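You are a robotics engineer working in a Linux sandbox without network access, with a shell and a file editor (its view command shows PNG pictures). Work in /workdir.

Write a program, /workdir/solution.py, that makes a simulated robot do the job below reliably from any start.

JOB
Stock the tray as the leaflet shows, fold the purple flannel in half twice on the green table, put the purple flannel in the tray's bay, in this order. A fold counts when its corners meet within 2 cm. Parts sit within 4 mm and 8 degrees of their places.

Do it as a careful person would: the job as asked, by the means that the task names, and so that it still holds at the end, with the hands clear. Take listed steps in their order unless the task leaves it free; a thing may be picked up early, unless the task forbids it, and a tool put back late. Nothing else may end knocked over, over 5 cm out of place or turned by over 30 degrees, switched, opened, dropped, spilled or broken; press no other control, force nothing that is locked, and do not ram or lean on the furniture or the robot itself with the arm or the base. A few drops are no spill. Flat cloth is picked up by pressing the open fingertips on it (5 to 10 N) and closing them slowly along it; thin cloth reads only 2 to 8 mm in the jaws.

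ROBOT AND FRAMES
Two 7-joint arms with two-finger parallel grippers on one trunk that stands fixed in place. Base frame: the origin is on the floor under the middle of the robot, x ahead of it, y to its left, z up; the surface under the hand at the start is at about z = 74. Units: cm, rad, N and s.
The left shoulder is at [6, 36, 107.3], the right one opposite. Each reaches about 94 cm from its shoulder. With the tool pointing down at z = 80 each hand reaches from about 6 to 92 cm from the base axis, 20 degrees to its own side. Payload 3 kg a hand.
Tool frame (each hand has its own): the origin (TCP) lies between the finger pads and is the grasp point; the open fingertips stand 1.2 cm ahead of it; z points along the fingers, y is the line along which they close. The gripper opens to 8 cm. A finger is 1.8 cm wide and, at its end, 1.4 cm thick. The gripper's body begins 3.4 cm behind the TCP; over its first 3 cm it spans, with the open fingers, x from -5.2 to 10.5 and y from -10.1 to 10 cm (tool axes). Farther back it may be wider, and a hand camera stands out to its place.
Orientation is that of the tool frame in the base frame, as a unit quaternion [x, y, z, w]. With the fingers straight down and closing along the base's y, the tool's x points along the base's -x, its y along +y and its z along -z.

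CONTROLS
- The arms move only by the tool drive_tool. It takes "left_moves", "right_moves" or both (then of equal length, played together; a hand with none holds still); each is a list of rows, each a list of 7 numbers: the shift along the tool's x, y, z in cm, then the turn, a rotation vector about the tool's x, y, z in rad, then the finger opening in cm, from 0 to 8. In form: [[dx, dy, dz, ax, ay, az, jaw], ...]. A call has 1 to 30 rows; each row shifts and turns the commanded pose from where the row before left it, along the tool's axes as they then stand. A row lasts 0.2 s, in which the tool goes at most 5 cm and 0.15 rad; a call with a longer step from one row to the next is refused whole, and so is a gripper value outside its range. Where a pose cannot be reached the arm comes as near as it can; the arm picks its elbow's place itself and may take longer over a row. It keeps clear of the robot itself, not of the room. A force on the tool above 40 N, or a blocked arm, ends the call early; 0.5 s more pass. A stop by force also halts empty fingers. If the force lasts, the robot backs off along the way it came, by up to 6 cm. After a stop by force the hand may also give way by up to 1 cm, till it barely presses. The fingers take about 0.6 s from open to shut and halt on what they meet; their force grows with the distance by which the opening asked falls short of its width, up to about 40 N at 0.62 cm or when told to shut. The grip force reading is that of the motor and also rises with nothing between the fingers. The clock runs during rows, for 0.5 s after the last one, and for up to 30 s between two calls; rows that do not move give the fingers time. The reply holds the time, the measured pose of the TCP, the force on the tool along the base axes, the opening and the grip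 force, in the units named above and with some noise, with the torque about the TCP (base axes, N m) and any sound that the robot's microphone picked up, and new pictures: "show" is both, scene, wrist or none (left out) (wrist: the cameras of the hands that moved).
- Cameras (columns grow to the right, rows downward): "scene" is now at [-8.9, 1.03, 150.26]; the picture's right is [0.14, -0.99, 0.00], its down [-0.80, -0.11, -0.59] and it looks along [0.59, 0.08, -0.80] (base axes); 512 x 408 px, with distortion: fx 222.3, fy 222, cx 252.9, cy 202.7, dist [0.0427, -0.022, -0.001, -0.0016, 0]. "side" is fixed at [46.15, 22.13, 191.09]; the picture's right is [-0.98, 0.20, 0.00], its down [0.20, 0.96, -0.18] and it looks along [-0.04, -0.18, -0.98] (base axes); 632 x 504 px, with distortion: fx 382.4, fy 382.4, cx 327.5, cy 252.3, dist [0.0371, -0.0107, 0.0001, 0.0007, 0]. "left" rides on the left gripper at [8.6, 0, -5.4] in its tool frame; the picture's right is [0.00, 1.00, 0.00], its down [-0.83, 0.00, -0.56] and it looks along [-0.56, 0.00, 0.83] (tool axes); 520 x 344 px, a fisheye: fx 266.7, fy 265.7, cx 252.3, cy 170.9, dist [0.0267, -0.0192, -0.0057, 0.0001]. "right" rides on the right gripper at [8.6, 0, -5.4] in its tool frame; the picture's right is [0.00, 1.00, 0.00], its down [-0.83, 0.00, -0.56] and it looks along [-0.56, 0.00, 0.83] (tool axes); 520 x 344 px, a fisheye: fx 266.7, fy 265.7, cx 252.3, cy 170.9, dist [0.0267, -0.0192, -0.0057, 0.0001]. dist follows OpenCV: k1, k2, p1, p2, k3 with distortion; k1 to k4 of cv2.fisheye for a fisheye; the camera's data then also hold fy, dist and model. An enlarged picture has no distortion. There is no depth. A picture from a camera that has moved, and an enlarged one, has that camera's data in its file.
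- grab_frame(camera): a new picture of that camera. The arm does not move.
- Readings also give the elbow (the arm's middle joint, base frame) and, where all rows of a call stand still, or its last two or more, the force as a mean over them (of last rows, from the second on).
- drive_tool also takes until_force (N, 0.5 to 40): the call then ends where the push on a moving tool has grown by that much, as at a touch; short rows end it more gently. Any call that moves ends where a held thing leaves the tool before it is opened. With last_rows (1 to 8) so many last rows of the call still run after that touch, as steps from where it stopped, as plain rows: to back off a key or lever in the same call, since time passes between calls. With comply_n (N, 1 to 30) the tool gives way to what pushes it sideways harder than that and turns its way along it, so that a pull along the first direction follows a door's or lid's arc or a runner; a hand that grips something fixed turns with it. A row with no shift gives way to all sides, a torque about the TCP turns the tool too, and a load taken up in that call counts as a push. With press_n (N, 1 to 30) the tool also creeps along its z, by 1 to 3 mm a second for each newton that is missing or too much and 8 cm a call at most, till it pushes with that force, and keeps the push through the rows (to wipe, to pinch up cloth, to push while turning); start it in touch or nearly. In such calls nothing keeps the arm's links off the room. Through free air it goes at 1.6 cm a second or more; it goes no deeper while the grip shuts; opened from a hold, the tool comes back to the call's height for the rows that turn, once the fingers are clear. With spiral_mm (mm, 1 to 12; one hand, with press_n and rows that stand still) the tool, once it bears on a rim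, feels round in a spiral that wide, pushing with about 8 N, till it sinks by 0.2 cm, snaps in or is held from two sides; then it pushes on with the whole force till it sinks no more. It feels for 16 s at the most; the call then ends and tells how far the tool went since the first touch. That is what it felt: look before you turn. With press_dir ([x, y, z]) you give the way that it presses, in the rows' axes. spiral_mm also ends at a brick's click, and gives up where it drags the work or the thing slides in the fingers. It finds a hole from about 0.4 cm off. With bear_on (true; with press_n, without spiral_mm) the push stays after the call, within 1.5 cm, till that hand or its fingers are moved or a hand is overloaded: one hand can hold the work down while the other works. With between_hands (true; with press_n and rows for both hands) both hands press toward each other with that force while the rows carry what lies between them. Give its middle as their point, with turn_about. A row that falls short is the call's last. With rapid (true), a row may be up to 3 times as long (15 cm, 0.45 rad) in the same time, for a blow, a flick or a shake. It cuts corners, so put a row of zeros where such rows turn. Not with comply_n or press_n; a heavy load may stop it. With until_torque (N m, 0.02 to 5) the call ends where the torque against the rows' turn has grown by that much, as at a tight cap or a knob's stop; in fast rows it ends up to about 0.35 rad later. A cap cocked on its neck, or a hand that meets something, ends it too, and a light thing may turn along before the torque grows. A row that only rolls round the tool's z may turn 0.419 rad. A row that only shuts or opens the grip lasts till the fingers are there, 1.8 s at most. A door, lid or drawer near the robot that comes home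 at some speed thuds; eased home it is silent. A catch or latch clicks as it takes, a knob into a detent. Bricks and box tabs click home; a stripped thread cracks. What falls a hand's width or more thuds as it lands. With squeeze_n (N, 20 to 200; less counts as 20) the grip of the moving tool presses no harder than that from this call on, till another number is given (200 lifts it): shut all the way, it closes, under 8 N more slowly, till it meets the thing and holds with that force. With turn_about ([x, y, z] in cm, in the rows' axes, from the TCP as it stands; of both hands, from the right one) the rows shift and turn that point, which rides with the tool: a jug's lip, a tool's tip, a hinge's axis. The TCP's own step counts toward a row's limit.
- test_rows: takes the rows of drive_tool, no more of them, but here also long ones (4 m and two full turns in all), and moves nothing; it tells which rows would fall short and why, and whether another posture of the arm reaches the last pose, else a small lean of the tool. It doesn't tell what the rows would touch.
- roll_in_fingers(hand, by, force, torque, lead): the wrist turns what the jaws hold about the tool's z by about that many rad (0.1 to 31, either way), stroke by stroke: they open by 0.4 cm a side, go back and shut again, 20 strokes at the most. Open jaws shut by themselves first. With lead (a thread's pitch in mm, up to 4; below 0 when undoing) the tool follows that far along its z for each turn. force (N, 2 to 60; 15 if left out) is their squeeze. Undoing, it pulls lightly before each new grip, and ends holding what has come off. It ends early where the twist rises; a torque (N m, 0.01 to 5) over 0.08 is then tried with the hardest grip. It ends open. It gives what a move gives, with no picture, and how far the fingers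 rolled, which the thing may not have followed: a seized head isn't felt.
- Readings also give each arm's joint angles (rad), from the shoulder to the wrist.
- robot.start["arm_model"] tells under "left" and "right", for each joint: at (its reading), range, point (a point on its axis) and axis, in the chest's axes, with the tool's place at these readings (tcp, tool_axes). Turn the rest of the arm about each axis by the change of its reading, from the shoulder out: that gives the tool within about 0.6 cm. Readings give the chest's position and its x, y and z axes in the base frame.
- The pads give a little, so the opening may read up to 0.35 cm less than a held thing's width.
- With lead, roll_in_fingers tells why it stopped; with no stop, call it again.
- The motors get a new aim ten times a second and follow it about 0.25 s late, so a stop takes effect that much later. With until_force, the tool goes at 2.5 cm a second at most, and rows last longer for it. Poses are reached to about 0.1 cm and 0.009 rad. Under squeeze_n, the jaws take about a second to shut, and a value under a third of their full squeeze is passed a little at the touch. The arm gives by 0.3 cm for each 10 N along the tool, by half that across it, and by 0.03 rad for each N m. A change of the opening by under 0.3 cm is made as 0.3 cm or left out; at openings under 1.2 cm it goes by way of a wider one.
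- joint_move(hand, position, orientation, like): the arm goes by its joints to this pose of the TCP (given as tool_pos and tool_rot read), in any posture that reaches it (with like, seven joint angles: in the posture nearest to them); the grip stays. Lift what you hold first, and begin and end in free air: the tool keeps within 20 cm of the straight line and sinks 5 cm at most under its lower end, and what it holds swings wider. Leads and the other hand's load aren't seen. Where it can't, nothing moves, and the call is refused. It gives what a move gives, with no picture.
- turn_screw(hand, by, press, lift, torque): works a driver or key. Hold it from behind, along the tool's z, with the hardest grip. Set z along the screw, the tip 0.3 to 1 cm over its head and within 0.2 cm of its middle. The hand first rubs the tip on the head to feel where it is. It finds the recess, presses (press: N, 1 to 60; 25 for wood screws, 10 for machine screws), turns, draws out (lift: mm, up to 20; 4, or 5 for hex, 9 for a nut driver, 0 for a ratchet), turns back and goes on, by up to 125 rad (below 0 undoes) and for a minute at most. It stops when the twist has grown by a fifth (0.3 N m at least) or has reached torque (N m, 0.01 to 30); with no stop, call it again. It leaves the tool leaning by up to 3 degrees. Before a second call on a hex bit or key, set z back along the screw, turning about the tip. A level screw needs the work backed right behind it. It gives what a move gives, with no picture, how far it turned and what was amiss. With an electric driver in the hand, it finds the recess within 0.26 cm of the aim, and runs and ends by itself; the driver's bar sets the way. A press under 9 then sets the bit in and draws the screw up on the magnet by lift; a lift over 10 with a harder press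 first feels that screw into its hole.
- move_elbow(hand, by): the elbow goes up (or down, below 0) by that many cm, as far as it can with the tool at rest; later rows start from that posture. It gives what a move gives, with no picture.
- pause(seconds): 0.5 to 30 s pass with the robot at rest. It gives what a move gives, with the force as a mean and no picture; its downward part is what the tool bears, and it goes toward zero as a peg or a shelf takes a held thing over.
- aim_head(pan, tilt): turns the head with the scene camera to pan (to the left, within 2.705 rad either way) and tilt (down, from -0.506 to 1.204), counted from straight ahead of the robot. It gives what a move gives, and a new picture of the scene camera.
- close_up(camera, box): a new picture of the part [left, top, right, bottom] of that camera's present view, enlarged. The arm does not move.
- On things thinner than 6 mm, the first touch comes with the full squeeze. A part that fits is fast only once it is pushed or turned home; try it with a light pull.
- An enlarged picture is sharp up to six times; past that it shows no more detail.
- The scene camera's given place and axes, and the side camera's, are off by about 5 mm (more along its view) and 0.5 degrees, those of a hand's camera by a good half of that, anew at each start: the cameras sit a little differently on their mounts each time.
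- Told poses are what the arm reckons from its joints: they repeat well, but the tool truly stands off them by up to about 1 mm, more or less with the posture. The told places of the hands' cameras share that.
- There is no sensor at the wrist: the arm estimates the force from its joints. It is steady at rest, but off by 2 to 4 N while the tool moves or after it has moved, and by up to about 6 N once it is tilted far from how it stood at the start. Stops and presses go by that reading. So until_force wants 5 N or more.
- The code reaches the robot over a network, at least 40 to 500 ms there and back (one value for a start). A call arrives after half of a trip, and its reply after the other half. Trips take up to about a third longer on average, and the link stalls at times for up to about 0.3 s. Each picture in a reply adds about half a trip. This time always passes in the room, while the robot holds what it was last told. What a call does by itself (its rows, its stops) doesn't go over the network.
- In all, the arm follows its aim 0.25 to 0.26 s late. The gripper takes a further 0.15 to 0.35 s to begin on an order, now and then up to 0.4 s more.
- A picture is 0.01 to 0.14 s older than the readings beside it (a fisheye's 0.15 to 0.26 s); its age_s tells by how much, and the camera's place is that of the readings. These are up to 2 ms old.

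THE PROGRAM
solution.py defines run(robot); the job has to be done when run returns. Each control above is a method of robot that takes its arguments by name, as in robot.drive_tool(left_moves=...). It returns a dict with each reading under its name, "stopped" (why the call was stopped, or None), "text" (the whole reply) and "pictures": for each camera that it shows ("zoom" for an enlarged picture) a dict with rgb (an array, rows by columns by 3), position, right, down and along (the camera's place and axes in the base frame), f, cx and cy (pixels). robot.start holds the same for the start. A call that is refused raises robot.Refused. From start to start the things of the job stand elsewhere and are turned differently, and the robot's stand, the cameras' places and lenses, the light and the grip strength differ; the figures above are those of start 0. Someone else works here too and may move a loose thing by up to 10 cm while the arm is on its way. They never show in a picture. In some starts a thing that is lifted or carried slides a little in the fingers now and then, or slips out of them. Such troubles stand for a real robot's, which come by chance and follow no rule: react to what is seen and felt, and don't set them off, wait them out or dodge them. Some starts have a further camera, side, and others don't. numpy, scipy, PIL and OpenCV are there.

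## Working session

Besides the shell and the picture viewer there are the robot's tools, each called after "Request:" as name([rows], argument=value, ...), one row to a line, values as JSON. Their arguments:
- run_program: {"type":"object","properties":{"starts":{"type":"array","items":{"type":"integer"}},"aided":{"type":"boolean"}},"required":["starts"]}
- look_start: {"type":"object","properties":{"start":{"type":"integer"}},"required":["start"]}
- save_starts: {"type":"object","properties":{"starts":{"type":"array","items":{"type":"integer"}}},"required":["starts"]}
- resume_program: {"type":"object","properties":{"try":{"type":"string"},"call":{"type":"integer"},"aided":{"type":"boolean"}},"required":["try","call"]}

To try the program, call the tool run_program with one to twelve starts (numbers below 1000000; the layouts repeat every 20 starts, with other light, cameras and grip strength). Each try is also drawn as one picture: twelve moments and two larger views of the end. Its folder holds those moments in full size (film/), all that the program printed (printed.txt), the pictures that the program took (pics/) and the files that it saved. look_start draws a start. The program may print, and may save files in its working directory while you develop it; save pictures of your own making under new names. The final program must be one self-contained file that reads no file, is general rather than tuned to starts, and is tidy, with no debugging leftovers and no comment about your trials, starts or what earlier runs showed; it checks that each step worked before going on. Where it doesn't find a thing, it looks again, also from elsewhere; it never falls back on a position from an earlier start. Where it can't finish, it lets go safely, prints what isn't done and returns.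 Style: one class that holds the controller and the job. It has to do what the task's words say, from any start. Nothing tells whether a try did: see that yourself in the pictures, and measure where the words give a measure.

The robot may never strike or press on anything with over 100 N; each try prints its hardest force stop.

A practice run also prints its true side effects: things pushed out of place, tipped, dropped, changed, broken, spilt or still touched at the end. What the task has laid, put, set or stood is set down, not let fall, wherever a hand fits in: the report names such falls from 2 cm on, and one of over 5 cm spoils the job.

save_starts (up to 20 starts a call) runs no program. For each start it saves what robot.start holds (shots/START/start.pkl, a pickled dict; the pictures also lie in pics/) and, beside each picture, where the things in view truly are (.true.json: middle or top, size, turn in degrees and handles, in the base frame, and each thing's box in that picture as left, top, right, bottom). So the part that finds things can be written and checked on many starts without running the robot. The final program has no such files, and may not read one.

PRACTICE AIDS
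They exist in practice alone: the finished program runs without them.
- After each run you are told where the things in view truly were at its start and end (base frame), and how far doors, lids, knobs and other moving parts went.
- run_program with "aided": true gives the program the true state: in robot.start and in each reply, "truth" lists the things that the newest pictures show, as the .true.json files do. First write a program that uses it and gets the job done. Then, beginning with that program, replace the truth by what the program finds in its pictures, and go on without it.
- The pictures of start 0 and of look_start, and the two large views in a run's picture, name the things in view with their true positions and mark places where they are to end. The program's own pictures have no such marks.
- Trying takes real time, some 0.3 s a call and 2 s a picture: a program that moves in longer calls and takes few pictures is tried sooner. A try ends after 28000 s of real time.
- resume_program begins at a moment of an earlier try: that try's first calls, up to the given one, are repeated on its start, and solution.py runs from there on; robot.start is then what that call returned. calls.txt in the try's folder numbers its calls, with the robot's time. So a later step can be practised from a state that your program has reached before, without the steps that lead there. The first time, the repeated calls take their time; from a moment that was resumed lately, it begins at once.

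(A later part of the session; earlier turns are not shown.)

```bash
cd /workdir; sed -n 1,370p src/c_job.py
```

```text
# ---------------------------------------------------------------- the controller and the job

class WelcomeTrayJob:
    """Moves both arms, keeps track of what the cameras have shown, and does the job step by step."""

    def __init__(self, robot):
        self.robot = robot
        self.reading = robot.start
        self.jaw = dict.fromkeys(SHOULDERS, 8.0)
        self.mounts = {camera: np.zeros(6) for camera in ('scene', 'left', 'right')}
        self.scene = self.tray = self.leaflet = self.order = None
        self.parts = {}
        self.votes = {}
        self.tries = dict.fromkeys(SHAPES, 0)
        self.stocked = set()
        self.spare_spots = []
        self.front = self.right = self.flannel = None
        self.dragged = SimpleNamespace(tip=np.zeros(2), inward=np.zeros(2))
        self.area = self.idle = 0
        self.laid = self.brought = self.thin_pinch = False
        self.random = np.random.default_rng(0)
        self.folds = 0
        self.fold_yaw = 0

    # ------------------------------------------------------------ moving

    def tool(self, hand):
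        X = pose(self.reading[hand + '_tool_pos'])
        X[:3, :3] = Rotation.from_quat(self.reading[hand + '_tool_rot']).as_matrix()
        return X

    def gap(self, hand):
        return self.reading[hand + '_finger_gap']

    def rows(self, paths, step, turn=8.2):
        """Rows for paths given as {hand: [(pose, opening), ...]}, all of one length; notes the last openings."""
        now = {hand: self.tool(hand) for hand in paths}
        rows = {hand: [] for hand in paths}
        for stage in zip(*paths.values()):
            ways = [apart(now[hand], X) for hand, (X, _) in zip(paths, stage)]
            count = int(max(max(far / step, angle / turn) for far, angle in ways)) + 1
            for hand, (X, opening) in zip(paths, stage):
                self.jaw[hand] = opening = float(np.clip(opening, 0, 8))
                shift = now[hand][:3, :3].T @ (X[:3, 3] - now[hand][:3, 3]) / count
                spin = Rotation.from_matrix(now[hand][:3, :3].T @ X[:3, :3]).as_rotvec() / count
                rows[hand] += [[*Rotation.from_rotvec(-i * spin).apply(shift), *spin, opening] for i in range(count)]
                now[hand] = X
        return {hand: np.array(rows[hand]).tolist() for hand in rows}

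    def drive(self, paths, step=4.5, rest=1, **options):
        """Plays the paths; tells whether all hands got to their ends without a stop."""
        rows = self.rows(paths, step)
        way = max(apart(self.tool(hand), path[-1][0])[0] for hand, path in paths.items())
        for hand in paths:
            rows[hand] += [[0.0] * 6 + [self.jaw[hand]]] * rest
        for first in range(0, len(rows[hand]), 30):
            self.reading = self.robot.drive_tool(
                **{hand + '_moves': rows[hand][first:first + 30] for hand in rows}, **options)
            if self.reading['stopped']:
                if 'as was asked' not in self.reading['stopped']: log('  STOP', self.reading['stopped'][:110])  #DBG
                return False
        misses = np.array([apart(self.tool(hand), path[-1][0]) for hand, path in paths.items()])
        if not (misses < (0.6 + 0.02 * way, 4)).all(): log('  SHORT', misses.ravel(), [p[-1][0][:3, 3] for p in paths.values()])  #DBG
        return bool((misses < (0.6 + 0.02 * way, 4)).all())

    def move(self, hand, poses, opening=None, **options):
        opening = self.jaw[hand] if opening is None else opening
        return self.drive({hand: [(X, opening) for X in poses]}, **options)

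    def grip(self, hand, opening):
        self.jaw[hand] = opening
        self.reading = self.robot.drive_tool(**{hand + '_moves': [[0.0] * 6 + [opening]] * 2})

    def way_to(self, hand, end):
        """A route on which the hand passes over all the things."""
        start = self.tool(hand)
        body = corners_of(hand_boxes(np.eye(4), 8))
        height = OVER_PARTS - min((body @ X[2, :3]).min() for X in route(hand, start, end, 0))
        for extra in (0, 5, 10, 15, 20):
            poses = route(hand, start, end, height + extra)
            if self.leaflet is None or min(box_distance(box, apply(self.leaflet, LEAFLET_SKIN)).min()
                                           for X in poses[:-1] for box in hand_boxes(X, 8)[-3:]) > 1:
                break
        return poses

    def travel(self, hand, end, opening=None):
        poses = self.way_to(hand, end)
        opening = self.jaw[hand] if opening is None else opening
        if self.drive({hand: [(poses[0], self.jaw[hand])] + [(X, opening) for X in poses[1:]]}, rest=2):
            return True
        if self.reading['stopped']:
            return False
        self.untangle(hand, poses[-2])
        return self.move(hand, [end], opening, rest=2)

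    def carry(self, shape, held, end):
        """Brings the part in the left hand to the end pose, a little above whatever lies under its way."""
        obstacles, poses = self.obstacles(), route('left', self.tool('left'), end @ inv(held), 0)
        floor = TABLE + 2 if len(self.parts) == len(SHAPES) - 1 else OVER_PARTS
        heights = []
        for X in poses[:-1]:
            boxes = hand_boxes(X, self.gap('left')) + [(X @ held, shape.low, shape.high)]
            near = np.vstack([obstacles[norm(obstacles[:, :2] - X[:2, 3], axis=1) < 26], (0, 0, 0)])
            lifts = floor - corners_of(boxes)[:, 2].min() + np.arange(14)
            heights.append(X[2, 3] + next((lift for lift in lifts if min(
                box_distance(box, near - lift * UP).min() for box in boxes) > 1.6), lifts[-1]))
        heights = np.maximum(maximum_filter1d(heights, 3), [self.tool('left')[2, 3]] + [0] * (len(heights) - 1))
        over = [raised(X, z - X[2, 3]) for X, z in zip(poses, heights)]
        if not self.move('left', over + poses[-1:], step=3.5, rest=2) and not self.reading['stopped']:
            self.move('left', [raised(self.tool('left'), 15)])
            self.untangle('left', raised(poses[-1], 15))
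            self.move('left', poses[-1:], rest=2)

    def untangle(self, hand, X):
        """Goes by the joints to a pose in free air that the rows didn't reach, with the elbow up."""
        side = np.sign(SHOULDERS[hand][1])
        azimuth, roll = np.radians([heading(X[:3, 3] - SHOULDERS[hand]), wrist_roll(hand, X)])
        like = [-side * azimuth, 0.3, 0, 2, 0, 1.2, side * roll]
        log('  untangle', hand, self.reading[hand + '_joint angles'], np.round(like, 2))  #DBG
        try:
            self.reading = self.robot.joint_move(hand=hand, position=X[:3, 3].tolist(), like=list(map(float, like)),
                                                 orientation=Rotation.from_matrix(X[:3, :3]).as_quat().tolist())
        except self.robot.Refused:
            pass

    def raise_elbow(self, hand):
        """Brings the elbow, which drifts aside over many moves, back over the arm."""
        if abs(self.reading[hand + '_joint angles'][2]) > 0.5:
            before = self.reading[hand + '_joint angles'], self.reading[hand + '_elbow']  #DBG
            self.reading = self.robot.move_elbow(hand=hand, by=30)
            log('  elbow', hand, *before, self.reading[hand + '_joint angles'], self.reading[hand + '_elbow'])  #DBG
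        if abs(self.reading[hand + '_joint angles'][2]) > 0.8:
            self.untangle(hand, self.tool(hand))

    def park(self, *hands):
        for hand in hands or SHOULDERS:
            if apart(self.tool(hand), PARKED[hand])[0] > 2:
                self.travel(hand, PARKED[hand], 8)

    # ------------------------------------------------------------ looking

    def view_of(self, camera, picture):
        boxes = [box for hand in SHOULDERS
                 for box in hand_boxes(self.tool(hand), self.gap(hand))[:7 if hand == camera else None]]
        if self.leaflet is not None:
            boxes.append((self.leaflet @ FACE, (-1.5, -FACE_HALF - 2, -2), (6, FACE_HALF + 2, FACE_HEIGHT + 1.5)))
        return make_view(picture, self.mounts[camera], boxes)

    def look(self, camera):
        reply = self.robot.grab_frame(camera=camera)
        note(self, reply)  #DBG
        return self.view_of(camera, reply['pictures'][camera])

    def look_closer(self, camera, view, points):
        """An enlarged picture of the part of the camera's present view that holds the points."""
        pixels = project(view, points)
        size = np.array(view.rgb.shape[1::-1])
        half = np.clip((np.ptp(pixels, axis=0) / size).max() / 2, 0.09, 0.5) * size
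        centre = np.clip((pixels.min(0) + pixels.max(0)) / 2, half, size - half)
        reply = self.robot.close_up(camera=camera, box=[int(edge) for edge in (*(centre - half), *(centre + half))])
        return self.view_of(camera, reply['pictures']['zoom'])

    def viewpoint(self, target, yaw, distance, pitch=0, above=0):
        """The pose from which a hand's camera has the target at that distance and angle above its axis."""
        X = hand_pose((0, 0, 0), yaw, pitch * bearing(yaw))
        across, ahead = distance * bearing(124 - above)
        return pose(target - apply(X, (8.6 + across, 0, ahead - 5.4))) @ X

    def look_down(self, hand, target, distance, turn=0, above=0):
        """Views the target as steeply as the hand's reach allows."""
        yaw = heading(target - SHOULDERS[hand]) + turn
        poses = [self.viewpoint(target, yaw, distance, pitch, above) for pitch in (-22, -12, 0, 12)]
        self.travel(hand, max(poses, key=lambda X: min(reach_margin(hand, X), 1.5)), 8)
        return self.look(hand)

    def obstacles(self, *but):
        """Points all over the things on the table."""
        return np.vstack([apply(self.leaflet, LEAFLET_SKIN), apply(self.tray, TRAY_SKIN)]
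                         + [apply(X, SHAPES[name].skin) for name, X in self.parts.items() if name not in but])

    def part_boxes(self, but=None):
        """What may hide the given part or, without one, the tray."""
        boxes = [(X, SHAPES[name].low, SHAPES[name].high) for name, X in self.parts.items() if name != but]
        return boxes + [(self.tray, *block) for block in TRAY_BLOCKS if but]

    def ground(self, name, xy):
        """The height of what a part with its middle over xy rests on."""
        x, y, _ = apply(inv(self.tray), at(xy, 0))
        if abs(x) > 11 or abs(y) > 18:
            return TABLE
        if name == 'soap' and 'dish' in self.parts and norm(xy[:2] - self.parts['dish'][:2, 3]) < 1.5:
            return self.parts['dish'][2, 3] + 0.5
        sockets = HOLES if name in BOTTLES else [TUMBLER_HOLE] if name == 'tumbler' else [RECESS]
        if y < 3 or norm(np.array(sockets) - (x, y), axis=1).min() < 0.6:
            return TABLE + FLOOR
        return TABLE + (1.4 if x < 0 and y < 12.4 else DECK)

    def survey(self):
        """Finds the tray, the leaflet and the parts with the head's camera, turning it until they show."""
        self.park()
        for pan, tilt in ((0.1, 0.88), (0.35, 0.8), (-0.2, 0.8), (0.1, 0.65)):
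            self.reading = self.robot.aim_head(pan=pan, tilt=tilt)
            self.scene = self.look('scene')
            tray = find_tray(self.scene)
            if self.order is None:
                self.leaflet = None
                self.scene = self.view_of('scene', self.scene.picture)
                leaflet = find_leaflet(self.scene)
                if leaflet is not None:
                    rim = apply(leaflet, FACE_CORNERS * (1, 1.1, 1.05))
                    self.order = read_leaflet(self.look_closer('scene', self.scene, rim), leaflet)
                    self.leaflet = leaflet
                    self.scene = self.view_of('scene', self.scene.picture)
            if tray is not None and self.order is not None:
                if self.tray is None or apart(tray, self.tray)[0] > 1.5:
                    self.move_tray(tray)
                return
        raise LookupError('the tray or the leaflet was not found')

    def survey_parts(self):
        """Looks over the whole table in enlarged pictures for the parts that aren't in their places yet."""
        self.survey()
        centres = [self.tray[:3, 3] + (-8, y, 0) for y in (27, -5, -37)]
        views = [self.look_closer('scene', self.scene, centre + grid((-19, 16), (-19, 19), [0]).reshape(-1, 3))
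                 for centre in centres]
        for name in set(SHAPES) - self.stocked:
            found = [self.match(view, name, xy) for view, centre in zip(views, centres)
                     for xy in colour_spots(view, name, centre, (34, 28)) if self.on_table(xy)]
            merit, X = max(found, key=lambda match: match[0] - 0.15 * (match[1][2, 3] > TABLE + 0.3), default=(0, None))
            self.parts.pop(name, None)
            self.votes.pop(name, None)
            if merit > 0.5:
                self.parts[name] = X
                log('survey', name, '%.2f' % merit, err(name, X))  #DBG
        around = np.vstack([disc(radius, TABLE) for radius in (1.5, 4)])
        spots = apply(self.tray, at(grid((-19, -10, 0), np.arange(-37, 38, 9.0)).reshape(-1, 2), 0))
        self.spare_spots = [spot for spot in spots if share(self.scene, 'table', around + at(spot, 0)).mean() > 0.8]

    def on_table(self, xy):
        """Whether the table or the tray shows on nearly all sides of the place."""
        around = at(xy, 0) + np.stack([disc(radius, TABLE) for radius in (2.5, 4, 5.5, 7)])
        ground = sum(share(self.scene, colour, around) for colour in ('table', 'wood', 'flannel'))
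        return (ground.max(0) > 0.5).mean() > 0.55

    def match(self, view, name, xy):
        """The merit and the pose of the part if it stands, lies or leans near xy."""
        close = view.picture.get('model') == 'fisheye'
        boxes, z = self.part_boxes(name) if close else (), self.ground(name, xy)
        merit, X = match_part(view, name, xy, z, False, boxes)
        if merit < 0.78 and name != 'dish':
            fallen = match_part(view, name, xy, z, True, boxes)
            if fallen[0] > merit + (0.15 if name == 'soap' else 0.05):
                merit, X = fallen
        if close and 0.4 < merit < 0.85 and self.touches_tray(name, X):
            low = min(self.ground(name, xy + 2.5 * bearing(way)) for way in range(0, 360, 90))
            leaning = match_leaning(view, name, X, low, boxes)
            if leaning[0] > max(merit + 0.07, 0.75) and tilt_of(leaning[1]) > UPRIGHT + 2:
                return leaning
        return merit, X

    def touches_tray(self, name, X):
        """Whether the part is at a wall of the tray or on its deck."""
        return norm(apply(inv(self.tray) @ X, SHAPES[name].skin)[:, None, :2] - TRAY_SKIN[:, :2], axis=-1).min() < 1

    def sight(self, name, view):
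        """Finds the part in a hand's view, where it was or else nearby, and notes its pose."""
        shape, before = SHAPES[name], self.parts.get(name)
        near = view.eye if before is None else apply(before, shape.middle)
        merit, X = (0, None) if before is None else fit_part(view, name, before, self.part_boxes(name))
        seated = merit > 0.65 and apart(X, self.goal(name))[0] < 0.6
        if before is not None and merit < 0.85 and not seated:
            merit, X = max((merit, X), self.match(view, name, near[:2]), key=lambda match: match[0])
        if merit < 0.72 and not seated:
            for xy in colour_spots(view, name, near, (24, 24)):
                merit, X = max((merit, X), self.match(view, name, xy), key=lambda match: match[0])
        if merit < 0.55:
            log('  not seen', name, '%.2f' % merit); dump(self, view, name, X)  #DBG
            return False
        if before is None or norm(apply(X, shape.middle) - near) > 1:
            self.votes.pop(name, None)
        if tilt_of(X) < UPRIGHT and name in BOTTLES:
            X = self.turn_by_label(name, view, standing(X[:2, 3], 0, X[2, 3]))
        elif tilt_of(X) < UPRIGHT and before is not None:
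            turn = heading(before[:, 0]) - heading(X[:, 0])
            X = X @ pose(turn=(0, 0, turn if shape.round else 180 * round(turn / 180)))
        self.parts[name] = X
        log('  sight', name, '%.2f' % merit, err(name, X)); dump(self, view, name, X)  #DBG
        return True

    def turn_by_label(self, name, view, X):
        boxes = self.part_boxes(name)
        self.votes[name] = self.votes.get(name, 0) + label_votes(view, X, boxes)
        turn, doubt = label_turn(self.votes[name])
        X = X @ pose(turn=(0, 0, turn))
        if doubt < 12:
            X = fit_flat([view], part_lines(BOTTLE, True), X, (4, 3, 2), (0.2, 0.2, 1.5), boxes)[0]
        return X

    def sight_neighbours(self, name, view):
        """Sharpens the places of the parts that stand close to the given one."""
        for other, X in list(self.parts.items()):
            if (other != name and other not in self.stocked and tilt_of(X) < UPRIGHT
                    and apart(X, self.parts[name])[0] < 12
                    and in_sight(view, apply(X, SHAPES[other].skin), self.part_boxes(other)).mean() > 0.6):
                merit, found = self.match(view, other, X[:2, 3])
                if merit > 0.72 and tilt_of(found) < UPRIGHT:
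                    self.parts[other] = found

    def sight_tray(self, view, boxes=()):
        """Fits the tray anew in a hand's view; the parts in it go along."""
        boxes = self.part_boxes() + list(boxes)
        X, support = fit_flat([view], tray_lines, self.tray, (7, 4, 3, 2), (0.3, 0.3, 1), boxes)
        for turns, shifts in ((span(4, 1), level_shifts(2, 0.15)), (span(20, 2), level_shifts(11, 0.4))):
            if support < 0.8:
                poses = [self.tray @ pose(turn=(0, 0, turn)) for turn in turns]
                start = search(view, tray_lines, poses, shifts, 'wood', (0, 0, DECK), boxes)[1]
                found = fit_flat([view], tray_lines, start, (7, 4, 3, 2), boxes=boxes)
                X, support = found if found[1] > support + 0.1 else (X, support)
        log('  tray %.2f' % support, err('tray', X)); dump(self, view, 'tray', X)  #DBG
        if support > 0.63:
            self.move_tray(X)
        return support > 0.63

    def move_tray(self, X):
        for name in self.stocked & set(self.parts):
            self.parts[name] = X @ inv(self.tray) @ self.parts[name]
        self.tray = X

    def calibrate(self, camera, views, free_tray):
        """Fits how the camera truly sits on its mount, from views of the tray."""
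        mount, tray = self.mounts[camera], self.tray
        before = mount.copy()

        def place(x):
            mount[:] = before + x[:6]
            return tray @ pose(at(x[6:], 0), (0, 0, x[8])) if free_tray else tray

        spread = ([0.5] * 6 if camera == 'scene' else [0.3] * 6) + [1, 1, 2] * free_tray
        x, support = fit_edges(views, tray_lines, place, spread, (9, 6, 4, 3, 2, 2), self.part_boxes())
        self.tray = place(x if support > 0.55 else 0 * x)
        for view in views:
            view.eye = camera_frame(view)[0]
        log('calibrate', camera, mount, '%.2f' % support, err('tray', self.tray))  #DBG
        return support > 0.55

    def calibrate_hand(self, hand, target, stations):
        """Views the tray from the stations (yaw, distance, pitch) that the hand can get to."""
        views = []
        for station in stations:
            X = self.viewpoint(apply(self.tray, target), *station)
            if self.strain(hand, X, 8, self.obstacles(), 2) < np.inf and self.travel(hand, X, 8):
                views.append(self.look(hand))
                if hand == 'left' and len(views) == 1:
                    self.tray = search(views[0], tray_lines, [self.tray @ pose(turn=(0, 0, turn))
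                                                              for turn in span(6, 1)], level_shifts(5, 0.25))[1]
        return len(views) > 1 and self.calibrate(hand, views, hand == 'left')

    def calibrate_head(self):
        """Brings the head's camera into line with where the left hand has seen the tray."""
        view = self.look_closer('scene', self.look('scene'), apply(self.tray, TRAY_SKIN * 1.3))
        seen = search(view, tray_lines, [self.tray], level_shifts(4, 0.15))[1]
        right, down = project(view, seen[:3, 3]) - project(view, self.tray[:3, 3])
        self.mounts['scene'][3:5] += np.degrees((-down, right)) / view.picture['f']
        self.calibrate('scene', [view], False)

    # ------------------------------------------------------------ stocking the tray

    def strain(self, hand, X, opening, obstacles, least=0.2):
```

```bash
cd /workdir; sed -n 371,710p src/c_job.py; cat src/e_main.py src/z_debug.py
```

```text
        """A cost for bringing the hand to X along its fingers: infinite if it doesn't fit or can't reach."""
        reach = min(reach_margin(hand, X), reach_margin(hand, X @ HOVER))
        boxes = hand_boxes(X, opening)
        if reach < 0 or corners_of(boxes)[:, 2].min() < TABLE + 0.1:
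            return np.inf
        near = obstacles[norm(obstacles - X[:3, 3], axis=1) < 28]
        near = np.vstack([near + back * X[:3, 2] for back in (0, 2.5, 5, 7.5)] + [[(0, 0, 0)]])
        room = np.array([box_distance(box, near).min() for box in boxes])
        if room.min() < least:
            return np.inf
        return 1 / room[:6].min() + 0.3 / room[6:].min() + 1 / (reach + 1)

    def goal(self, name):
        """Where the leaflet wants the part; the bottles' labels face the tray's front."""
        if name in BOTTLES:
            return self.tray @ standing(HOLES[self.order.index(name)], 180, FLOOR)
        if name == 'tumbler':
            return self.tray @ standing(TUMBLER_HOLE, 0, FLOOR)
        return self.tray @ standing(RECESS, 0, FLOOR + 0.5 * (name == 'soap'))

    def release_pose(self, name, turn):
        """The part's pose when the jaws open. The hand leans away from the bottles to get the soap low enough."""
        if name == 'soap':
            return self.goal(name) @ pose((0.12, 0.1, 0.42), (SOAP_LEAN, 0, 0)) @ pose(turn=(0, 0, turn))
        return self.goal(name) @ pose(turn=(0, 0, turn))

    def picks(self, name, *without):
        """The grasps that the left hand can make of the part as it rests now, as (cost, grasp), cheapest first."""
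        X, obstacles, picks = self.parts[name], self.obstacles(name, *without), []
        for grasp in GRASPS[name]:
            if (tilt_of(X @ grasp.pose) > 140 and (grasp.width > 1 or tilt_of(X) < UPRIGHT)
                    and (abs((X @ grasp.pose)[2, 1]) < 0.09 or not SHAPES[name].round or tilt_of(X) < 45)):
                Y = hand_at(X, grasp)
                cost = self.strain('left', Y, grasp.opening, obstacles) + abs(grasp.pitch) / 60
                cost += 10 * abs((X @ grasp.pose)[2, 1]) + abs(wrist_roll('left', Y) + 20) / 400
                cost += 2 * (grasp.opening < grasp.width + 1)
                picks.append((cost + min(apart(self.tool('left'), Y)[1], 30) / 150, grasp))
        return sorted((pick for pick in picks if pick[0] < np.inf), key=lambda pick: pick[0])

    def plan(self, name, aside):
        """A grasp that takes the part to its place or else to a spare spot, where it can be gripped anew.

        aside is None, or the place that the part only has to be taken away from.
        """
        picks, options = self.picks(name), []
        finals = [pick for pick in picks if pick[1].final and aside is None and tilt_of(self.parts[name]) < UPRIGHT]
        turns = range(0, 360, 30) if name == 'tumbler' else (0,) if name in BOTTLES else (0, 180)
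        obstacles = self.obstacles(name)
        for (cost, grasp), turn in itertools.product(finals[:4 if name == 'tumbler' else None], turns):
            end = self.release_pose(name, turn) @ grasp.pose
            yaw = abs(yaw_and_lean(inv(self.tray) @ end)[0])
            # A label that is seen from a little to the side shows one of its edges sharply.
            off = abs(yaw - 35) + 50 * (yaw < 20) if name in BOTTLES else yaw if name == 'tumbler' else 0
            if off < 90:
                cost += self.strain('left', end, grasp.width + 1, obstacles, 0.1) + off / 50
                options.append(SimpleNamespace(cost=cost, grasp=grasp, turn=turn, spot=None))
        if all(option.cost == np.inf for option in options):
            for cost, grasp in picks[:8]:
                cost_there, spot = self.spare_pose(name, grasp, aside)
                options.append(SimpleNamespace(cost=cost + cost_there, grasp=grasp, turn=None, spot=spot))
        return min((option for option in options if option.cost < np.inf), key=lambda option: option.cost, default=None)

    def spare_pose(self, name, grasp, aside=None):
        """The cost and the pose for standing the part on a free spot or, failing that, for laying it there."""
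        shape, obstacles, options = SHAPES[name], self.obstacles(name), [(np.inf, None)]
        attitudes = [(0, np.eye(4))]
        if shape.round:
            attitudes.append((20, resting_poses(shape, (0, 0), 0, True)[0]))
        elif name == 'soap':
            attitudes += [(2, pose((0, 0, 0.9), (lean, 0, 0))) for lean in (-35, 35)]
        spots = [(0, apply(self.tray, at(BAY, FLOOR)))] + [(1, spot) for spot in self.spare_spots]
        spots = [(off_bay, spot) for off_bay, spot in spots if norm(obstacles[:, :2] - spot[:2], axis=1).min() > 7
                 and (aside is None or norm(spot - aside) > 17)]
        for (off_bay, spot), (price, attitude), yaw in itertools.product(spots[:6], attitudes, range(0, 360, 30)):
            X, way = standing(spot, yaw, spot[2]) @ attitude, heading(spot - SHOULDERS['left'])
            if tilt_of(X) > 80:
                cost = 5 * (not off_bay) + abs(wrap(heading(-X[:2, 2]) - way)) / 45
            else:
                cost = off_bay + abs(wrap(yaw_and_lean(X @ grasp.pose)[0] - way)) / 90
            if price + cost < options[-1][0] and tilt_of(X @ grasp.pose) > 95:
                cost += price + self.strain('left', X @ grasp.pose, grasp.width + 1.5, obstacles, 0.5)
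                options += [(cost, X)] * int(cost < options[-1][0])
        return options[-1]

    def search_for(self, name):
        """Looks for a missing part with the head, then with the left hand from above the table."""
        self.survey_parts()
        for x, y in itertools.product((-16, 4), (28, 6, -16, -38)):
            if name not in self.parts:
                self.sight(name, self.look_down('left', self.tray[:3, 3] + (x, y, 0), 34))
        return name in self.parts

    def approach(self, name, aside):
        """Hovers over the part and looks until its pose holds still; returns the plan for it."""
        turns = [-50, 0]
        for attempt in range(8):
            if name not in self.parts and not self.search_for(name):
                return None
            if name in BOTTLES and name not in self.votes and tilt_of(self.parts[name]) < UPRIGHT:
                place = self.parts[name][:3, 3]
                self.parts[name] = standing(place, heading(SHOULDERS['left'] - place), place[2])
            before, plan = self.parts[name], self.plan(name, aside)
            if plan is not None:
                log('  plan', 'cost %.1f pitch %d' % (plan.cost, plan.grasp.pitch), 'yaw %.0f' % yaw_and_lean(before @ plan.grasp.pose)[0], 'spot %s tilt %.0f' % (plan.spot[:3, 3], tilt_of(plan.spot)) if plan.spot is not None else 'place yaw %.0f' % yaw_and_lean(self.release_pose(name, plan.turn) @ plan.grasp.pose)[0])  #DBG
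                self.travel('left', hand_at(before, plan.grasp) @ HOVER, plan.grasp.opening)
                view = self.look('left')
            elif turns:
                log('  no plan')  #DBG
                view = self.look_down('left', apply(before, SHAPES[name].middle), 26, turns.pop())
            else:
                return None
            if not self.sight(name, view):
                del self.parts[name]
                continue
            self.sight_neighbours(name, view)
            if (plan is not None and plan.spot is None and attempt in (1, 2) and name in self.votes
                    and 7 < label_turn(self.votes[name])[1] < 25):
                self.look_at_label(name, plan.grasp)
            elif plan is not None and (plan.spot is None or attempt > 0):
                X = hand_at(self.parts[name], plan.grasp)
                far, angle = apart(self.tool('left'), X @ HOVER)
                if (far < 1.5 and angle < 15 and (plan.spot is not None or tilt_of(self.parts[name]) < UPRIGHT)
                        and self.strain('left', X, plan.grasp.opening, self.obstacles(name)) < np.inf):
                    return plan
        return None

    def look_at_label(self, name, grasp):
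        """Looks from further round the bottle, where an edge of the label shows."""
        poses = [self.parts[name] @ pose(turn=(0, 0, turn)) @ grasp.pose @ HOVER for turn in (-35, 35)]
        self.travel('left', max(poses, key=lambda X: reach_margin('left', X)))
        self.sight(name, self.look('left'))

    def holds(self, grasp):
        return abs(self.gap('left') - grasp.width) < min(0.4, 0.65 * grasp.width)

    def pick(self, name, plan):
        """Lowers the open hand round the part, sees that it rests as planned, and shuts the jaws."""
        grasp, before = plan.grasp, self.parts[name]
        X = hand_at(before, grasp)
        self.move('left', [X @ pose((0, 0, -5.5))], rest=0)
        if self.move('left', [X], step=1, until_force=9):
            view = self.look('left')
            merit, found = self.in_hand(name, view, inv(X) @ before)
            turn = doubt = 0
            if merit > 0.45 and name in self.votes and plan.spot is None:
                self.votes[name] /= 2
                place = at((self.tool('left') @ found)[:2, 3], before[2, 3])
                self.parts[name] = self.turn_by_label(name, view, pose(place))
                turn, doubt = heading((inv(before) @ self.parts[name])[:2, 0]), label_turn(self.votes[name])[1]
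                log('  label turn %.0f doubt %.0f' % (turn, doubt), err(name, self.parts[name]))  #DBG
            if merit > 0.45 and (abs(turn) < 18 and doubt < 12 or self.tries[name] > 2):
                self.grip('left', 0)
                log('  grip', self.gap('left'), self.reading['left_grip_force'])  #DBG
                if self.holds(grasp):
                    plan.held = inv(grasp.pose) @ pose(turn=(0, 0, turn))
                    return True
                self.grip('left', grasp.opening)
        self.move('left', [X @ HOVER])
        return False

    def in_hand(self, name, view, held):
        """How the part sits between the fingers, as a pose in the tool's frame, and the merit of that find."""
        shape, tool = SHAPES[name], self.tool('left')
        lines = part_lines(shape, name in self.votes)
        poses = [tool @ pose(turn=(0, pitch, 0)) @ held for pitch in span(20, 4)]
        shifts = grid(span(0.75, 0.15), [0], np.arange(-0.6, 2, 0.15)).reshape(-1, 3) @ tool[:3, :3].T
        merit, X = search(view, lines, poses, shifts, name, shape.middle)
        fits = []
        for start in (held, inv(tool) @ X):
            def place(x):
                return tool @ pose(x[:3], x[3:]) @ start

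            x, support = fit_edges([view], lines, place, (0.2, 0.1, 0.3, 0.3, 2, 4 if shape.round else 0.5), (6, 4, 3, 2))
            fits.append((support, inv(tool) @ place(x)))
        support, found = fits[1] if fits[1][0] > fits[0][0] + 0.08 else fits[0]
        log('  held %.2f %.2f %.2f' % (merit, fits[0][0], fits[1][0]), 'dev', dev(found, held), err(name, tool @ found)); dump(self, view, name, tool @ found)  #DBG
        return (merit + support) / 2, found

    def seat(self, name, plan):
        """The pose at which the part is let go, and how deep that lies under the rim that it has to pass."""
        if plan.spot is not None:
            return plan.spot, 0
        return self.release_pose(name, plan.turn), {'soap': 0, 'dish': 0.8}.get(name, DECK - FLOOR)

    def line_up(self, name, plan):
        """Carries the part over its seat and looks at both; tells whether it is still held."""
        shape = SHAPES[name]
        for _ in range(3):
            seat, depth = self.seat(name, plan)
            end = raised(seat, depth + 3)
            if apart(self.tool('left') @ plan.held, end)[0] > 3:
                self.carry(shape, plan.held, end)
            else:
                self.move('left', [end @ inv(plan.held)], rest=2)
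            if not self.holds(plan.grasp):
                log('  LOST', self.gap('left'))  #DBG
                return False
            view = self.look('left')
            merit, found = self.in_hand(name, view, plan.held)
            plan.held = found if merit > 0.5 else plan.held
            load = [(self.tool('left') @ plan.held, shape.low, shape.high)]
            if plan.spot is None and not self.sight_tray(view, load):
                self.move('left', [raised(self.tool('left'), 12)], rest=2)
                self.sight_tray(self.look('left'))
            if apart(self.tool('left') @ plan.held, raised(self.seat(name, plan)[0], depth + 3))[0] < 2:
                break
        return True

    def set_down(self, name, plan):
        """Lowers the part until it bears, a little aside where it meets a rim; tells whether it got to its seat."""
        self.parts.pop(name, None)
        for nudge in NUDGES:
            if not (self.line_up(name, plan) if nudge == (0, 0) else self.holds(plan.grasp)):
                return False
            seat, depth = self.seat(name, plan)
            X = seat @ inv(plan.held)
            X = pose(X[:3, :3] @ at(nudge, 0) * (1, 1, 0)) @ X
            dished = name == 'soap' and plan.spot is None
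            self.move('left', [raised(X, depth + 0.7)], step=2)
            self.move('left', [raised(X, 0 if dished else -0.35 if depth else -0.8)], step=0.25, until_force=6)
            above = self.tool('left')[2, 3] - X[2, 3]
            log('  down', nudge, 'above %.2f' % above, self.reading['left_ft_force'])  #DBG
            if above < 0.4 or depth == 0:
                self.parts[name] = self.goal(name) if dished else seat
                return self.holds(plan.grasp)
            self.move('left', [raised(self.tool('left'), 0.8)], step=1, rest=2)
        return False

    def let_go(self, width):
        self.grip('left', min(width + 1.1, 8))
        self.move('left', [self.tool('left') @ HOVER], step=2.5, rest=2)

    def slide(self, X, shift):
        """Presses the left hand's shut fingertips on what lies just under X and slides it by the level shift."""
        if self.travel('left', X @ HOVER, 0) and self.move('left', [X], step=1.5, until_force=8):
            self.move('left', [self.tool('left')], rest=10, press_n=6)
            log('  slide', shift, 'down %.2f' % (X[2, 3] - self.tool('left')[2, 3]), self.reading['left_ft_force'])  #DBG
            self.move('left', [pose(at(shift, 0)) @ self.tool('left')], step=0.1 + norm(shift) / 10, rest=2, press_n=6)
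        self.move('left', [self.tool('left') @ HOVER], step=2.5, rest=2)

    def centre_soap(self):
        """Slides the soap, which has some play in the dish, to the dish's middle."""
        for _ in range(3):
            shift = self.goal('soap')[:3, 3] - self.parts['soap'][:3, 3]
            if not 0.2 < norm(shift) < 1:
                return
            self.slide(pose(-shift) @ self.goal('soap') @ pose((0, 0.9, 4.2), (SOAP_LEAN, 0, 0))
                       @ hand_pose((0, 0, 0), 0), shift[:2])
            view = self.look_down('left', self.parts['soap'][:3, 3], 22)
            self.sight_tray(view)
            self.sight('soap', view)

    def in_place(self, name, label=True):
        """Whether the part, as last seen, sits in its place. From above, a label's turn shows only roughly."""
        offset = inv(self.goal(name)) @ self.parts[name]
        turn, doubt = wrap(heading(offset[:, 0]), 0, 180) * (not SHAPES[name].round), 0
        if label and name in self.votes:
            turn, doubt = heading(offset[:, 0]), label_turn(self.votes[name])[1]
        log('  check', offset[:3, 3], 'turn %.1f doubt %.0f' % (turn, doubt))  #DBG
        return (norm(offset[:3, 3]) < (0.7 if name == 'soap' else 0.4) and abs(turn) < 8 + doubt
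                and tilt_of(offset) < UPRIGHT)

    def stock_part(self, name, aside=None):
        """One try at bringing the part to its place, or at least nearer to it."""
        self.tries[name] += 1
        plan = self.approach(name, aside)
        if plan is None and aside is None and name in self.parts and self.tries[name] > 1 and self.make_room(name):
            plan = self.approach(name, aside)
        if plan is None or not self.pick(name, plan):
            return False
        if not self.set_down(name, plan) and self.holds(plan.grasp):
            plan.spot = self.spare_pose(name, plan.grasp)[1]
            if plan.spot is not None:
                self.set_down(name, plan)
        self.let_go(plan.grasp.width)
        self.votes.pop(name, None)
        if name in self.parts and (name == 'soap' or abs(plan.grasp.pitch) > 60):
            view = self.look_down('left', self.parts[name][:3, 3], 22)
        else:
            view = self.look('left')
        if name in self.parts and plan.spot is None:
            self.sight_tray(view)
        if not self.sight(name, view):
            self.parts.pop(name, None)
            return False
        if name == 'soap':
            self.centre_soap()
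        return self.in_place(name)

    def make_room(self, name):
        """Sets aside the fewest parts that keep the hand from this one; tells whether there were any."""
        place = self.parts[name][:3, 3]
        near = [other for other, X in self.parts.items() if other != name and norm(X[:3, 3] - place) < 19]
        near.sort(key=lambda other: other in self.stocked)
        for blockers in (group for count in range(4) for group in itertools.combinations(near, count)):
            if self.picks(name, *blockers):
                for other in blockers:
                    log('  aside', other)  #DBG
                    self.stocked.discard(other)
                    self.stock_part(other, place)
                return bool(blockers)
        return False

    def set_up(self):
        """Finds the things and learns how the head's and the left hand's camera sit."""
        stations = ((-55, 22, 0), (0, 30, -15), (0, 18, 0), (55, 22, 0))
        for target in ((0, 11, DECK), (-3, 6, DECK)):
            self.survey()
            if self.calibrate_hand('left', target, stations):
                break
        self.park()
        self.calibrate_head()
        self.survey_parts()

    def stock_tray(self):
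        """Takes the leaflet's steps in their order, with several tries for each part."""
        while True:
            steps = [[name for name in step if name not in self.stocked and self.tries[name] < TRIES]
                     for step in (self.order, ['tumbler'], ['dish'], ['soap'] * ('dish' in self.stocked))]
            if not any(steps):
                return
            name = min(next(step for step in steps if step), key=self.tries.get)
            log(name, 't', self.reading['t'])  #DBG
            if self.stock_part(name):
                self.stocked.add(name)
                self.parts[name] = self.goal(name)

    def check_tray(self):
        """Looks at the stocked parts once more; one that two views show out of its place no longer counts."""
        doubted = set(self.stocked)
        for turn in (0, -45):
            if doubted:
                view = self.look_down('left', apply(self.tray, (0, 11, DECK)), 27, turn)
                self.sight_tray(view)
                doubted = {name for name in doubted if not (self.sight(name, view) and self.in_place(name, False))}
        self.votes = {}
        self.stocked -= doubted
        self.parts.update({name: self.goal(name) for name in self.stocked})

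    # ------------------------------------------------------------ the whole job

    def clear_hands(self):
        """Lowers whatever a hand still holds until it bears, lets go of it, and parks both arms."""
        for hand in SHOULDERS:
            if self.jaw[hand] == 0 and self.gap(hand) > 0.12:
                X = self.tool(hand)
                self.move(hand, [raised(X, TABLE + 2 - X[2, 3])], step=1, until_force=6)
                self.grip(hand, min(self.gap(hand) + 2, 8))
                self.move(hand, [raised(self.tool(hand), 10)], step=2.5)
        self.park()

    def do(self):
        stored = False
        try:
            self.set_up()
            self.stock_tray()
            self.check_tray()
            self.stock_tray()
            self.park(); self.look('scene'); final(self)  #DBG
            stored = self.fold_and_store()
            self.park('right')
            self.check_tray()
        except (LookupError, self.robot.Refused) as trouble:
            import traceback; log(traceback.format_exc()[-900:])  #DBG
            print('Stopped:', trouble)
        self.clear_hands()
        cloth(self, self.look('scene'), 'end'); final(self); log('END', stored, len(self.stocked), 't', self.reading['t'])  #DBG
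        missing = [f'the {name} bottle' if name in BOTTLES else f'the {name}' for name in SHAPES
                   if name not in self.stocked] + ['the folded flannel'] * (not stored)
        print('Not in its place: ' + ', '.join(missing) if missing else 'The tray is stocked and holds the folded flannel.')


def run(robot):
    WelcomeTrayJob(robot).do()


import pickle, os
np.set_printoptions(precision=2, suppress=True, linewidth=200)
LOG = open('log.txt', 'w'); TRUTH = {}; COUNT = [0]
NM = {'yellow': 'little yellow bottle', 'black': 'little black bottle', 'pink': 'little pink bottle', 'green': 'little green bottle', 'tumbler': 'blue tumbler', 'dish': 'soap dish', 'soap': 'guest soap', 'tray': 'welcome tray', 'cloth': 'purple flannel'}
def log(*a): print(*a, file=LOG, flush=True)
def note(job, reply):
    for t in reply.get('truth', []): TRUTH[t['name']] = t
def err(name, X):
    t = TRUTH.get(NM[name])
    if t is None or X is None: return '' if X is None else 'at %s' % X[:3, 3]
    m = apply(X, (0, 0, 1.4) if name == 'tray' else SHAPES[name].middle)
    a = heading(X[:, 0]) - t['yaw'] + (90 if name in BOTTLES else -90)
    return 'E%s y%.0f t%.0f/%d' % (m - t['centre'], 0 if name == 'tumbler' else wrap(a, 0, 360 if name in BOTTLES else 180), tilt_of(X), t['tilt'])
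def dev(A, B):
    D = A @ inv(B); return '%s%s' % (D[:3, 3], np.degrees(Rotation.from_matrix(D[:3, :3]).as_rotvec()).round(0))
def dump(job, view, name, X, **more):
    COUNT[0] += 1; pic = dict(view.picture); pic['rgb'] = cv2.imencode('.png', view.rgb)[1]
    log('      #%d' % COUNT[0]) if False else None
    pickle.dump(dict(picture=pic, mount=view.mount.copy(), boxes=view.boxes, name=name, X=X, parts=dict(job.parts), tray=job.tray, tool={h: job.tool(h) for h in SHOULDERS}, truth=dict(TRUTH), line=LOG.tell(), **more), open('d%03d.pkl' % COUNT[0], 'wb'))
def final(job):
    tr = TRUTH.get('welcome tray')
    if tr is None: return
    X = standing(tr['centre'], tr['yaw'] + 90)
    for n in SHAPES:
        t = TRUTH[NM[n]]; g = X @ inv(job.tray) @ job.goal(n)
        log('FINAL', n, apply(inv(g), t['centre']) - SHAPES[n].middle, 'yaw', t['yaw'] - tr['yaw'], 'tilt', t['tilt'])
_run = run
def run(robot):
    import traceback
    try: _run(robot)
    except Exception:
        log(traceback.format_exc()[-900:]); print('EXC')
SPOIL = (0,)
def cloth(job, view, tag, **more):
    t = TRUTH.get('purple flannel'); s = ''
    if t:
        C = np.array(t['own_corners']); s = 'open %s own %s' % (t.get('lies_open'), C.tolist())
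        if tag == 'see' and job.folds:
            D = norm(C[:, None, :2] - C[None, :, :2], axis=-1)
            s += ' GAP %.2f' % (D.max() if job.folds == 2 else np.sort(D, axis=1)[:, 1].max())
    log('  ' + tag, s); dump(job, view, 'cloth', None, **more)
```

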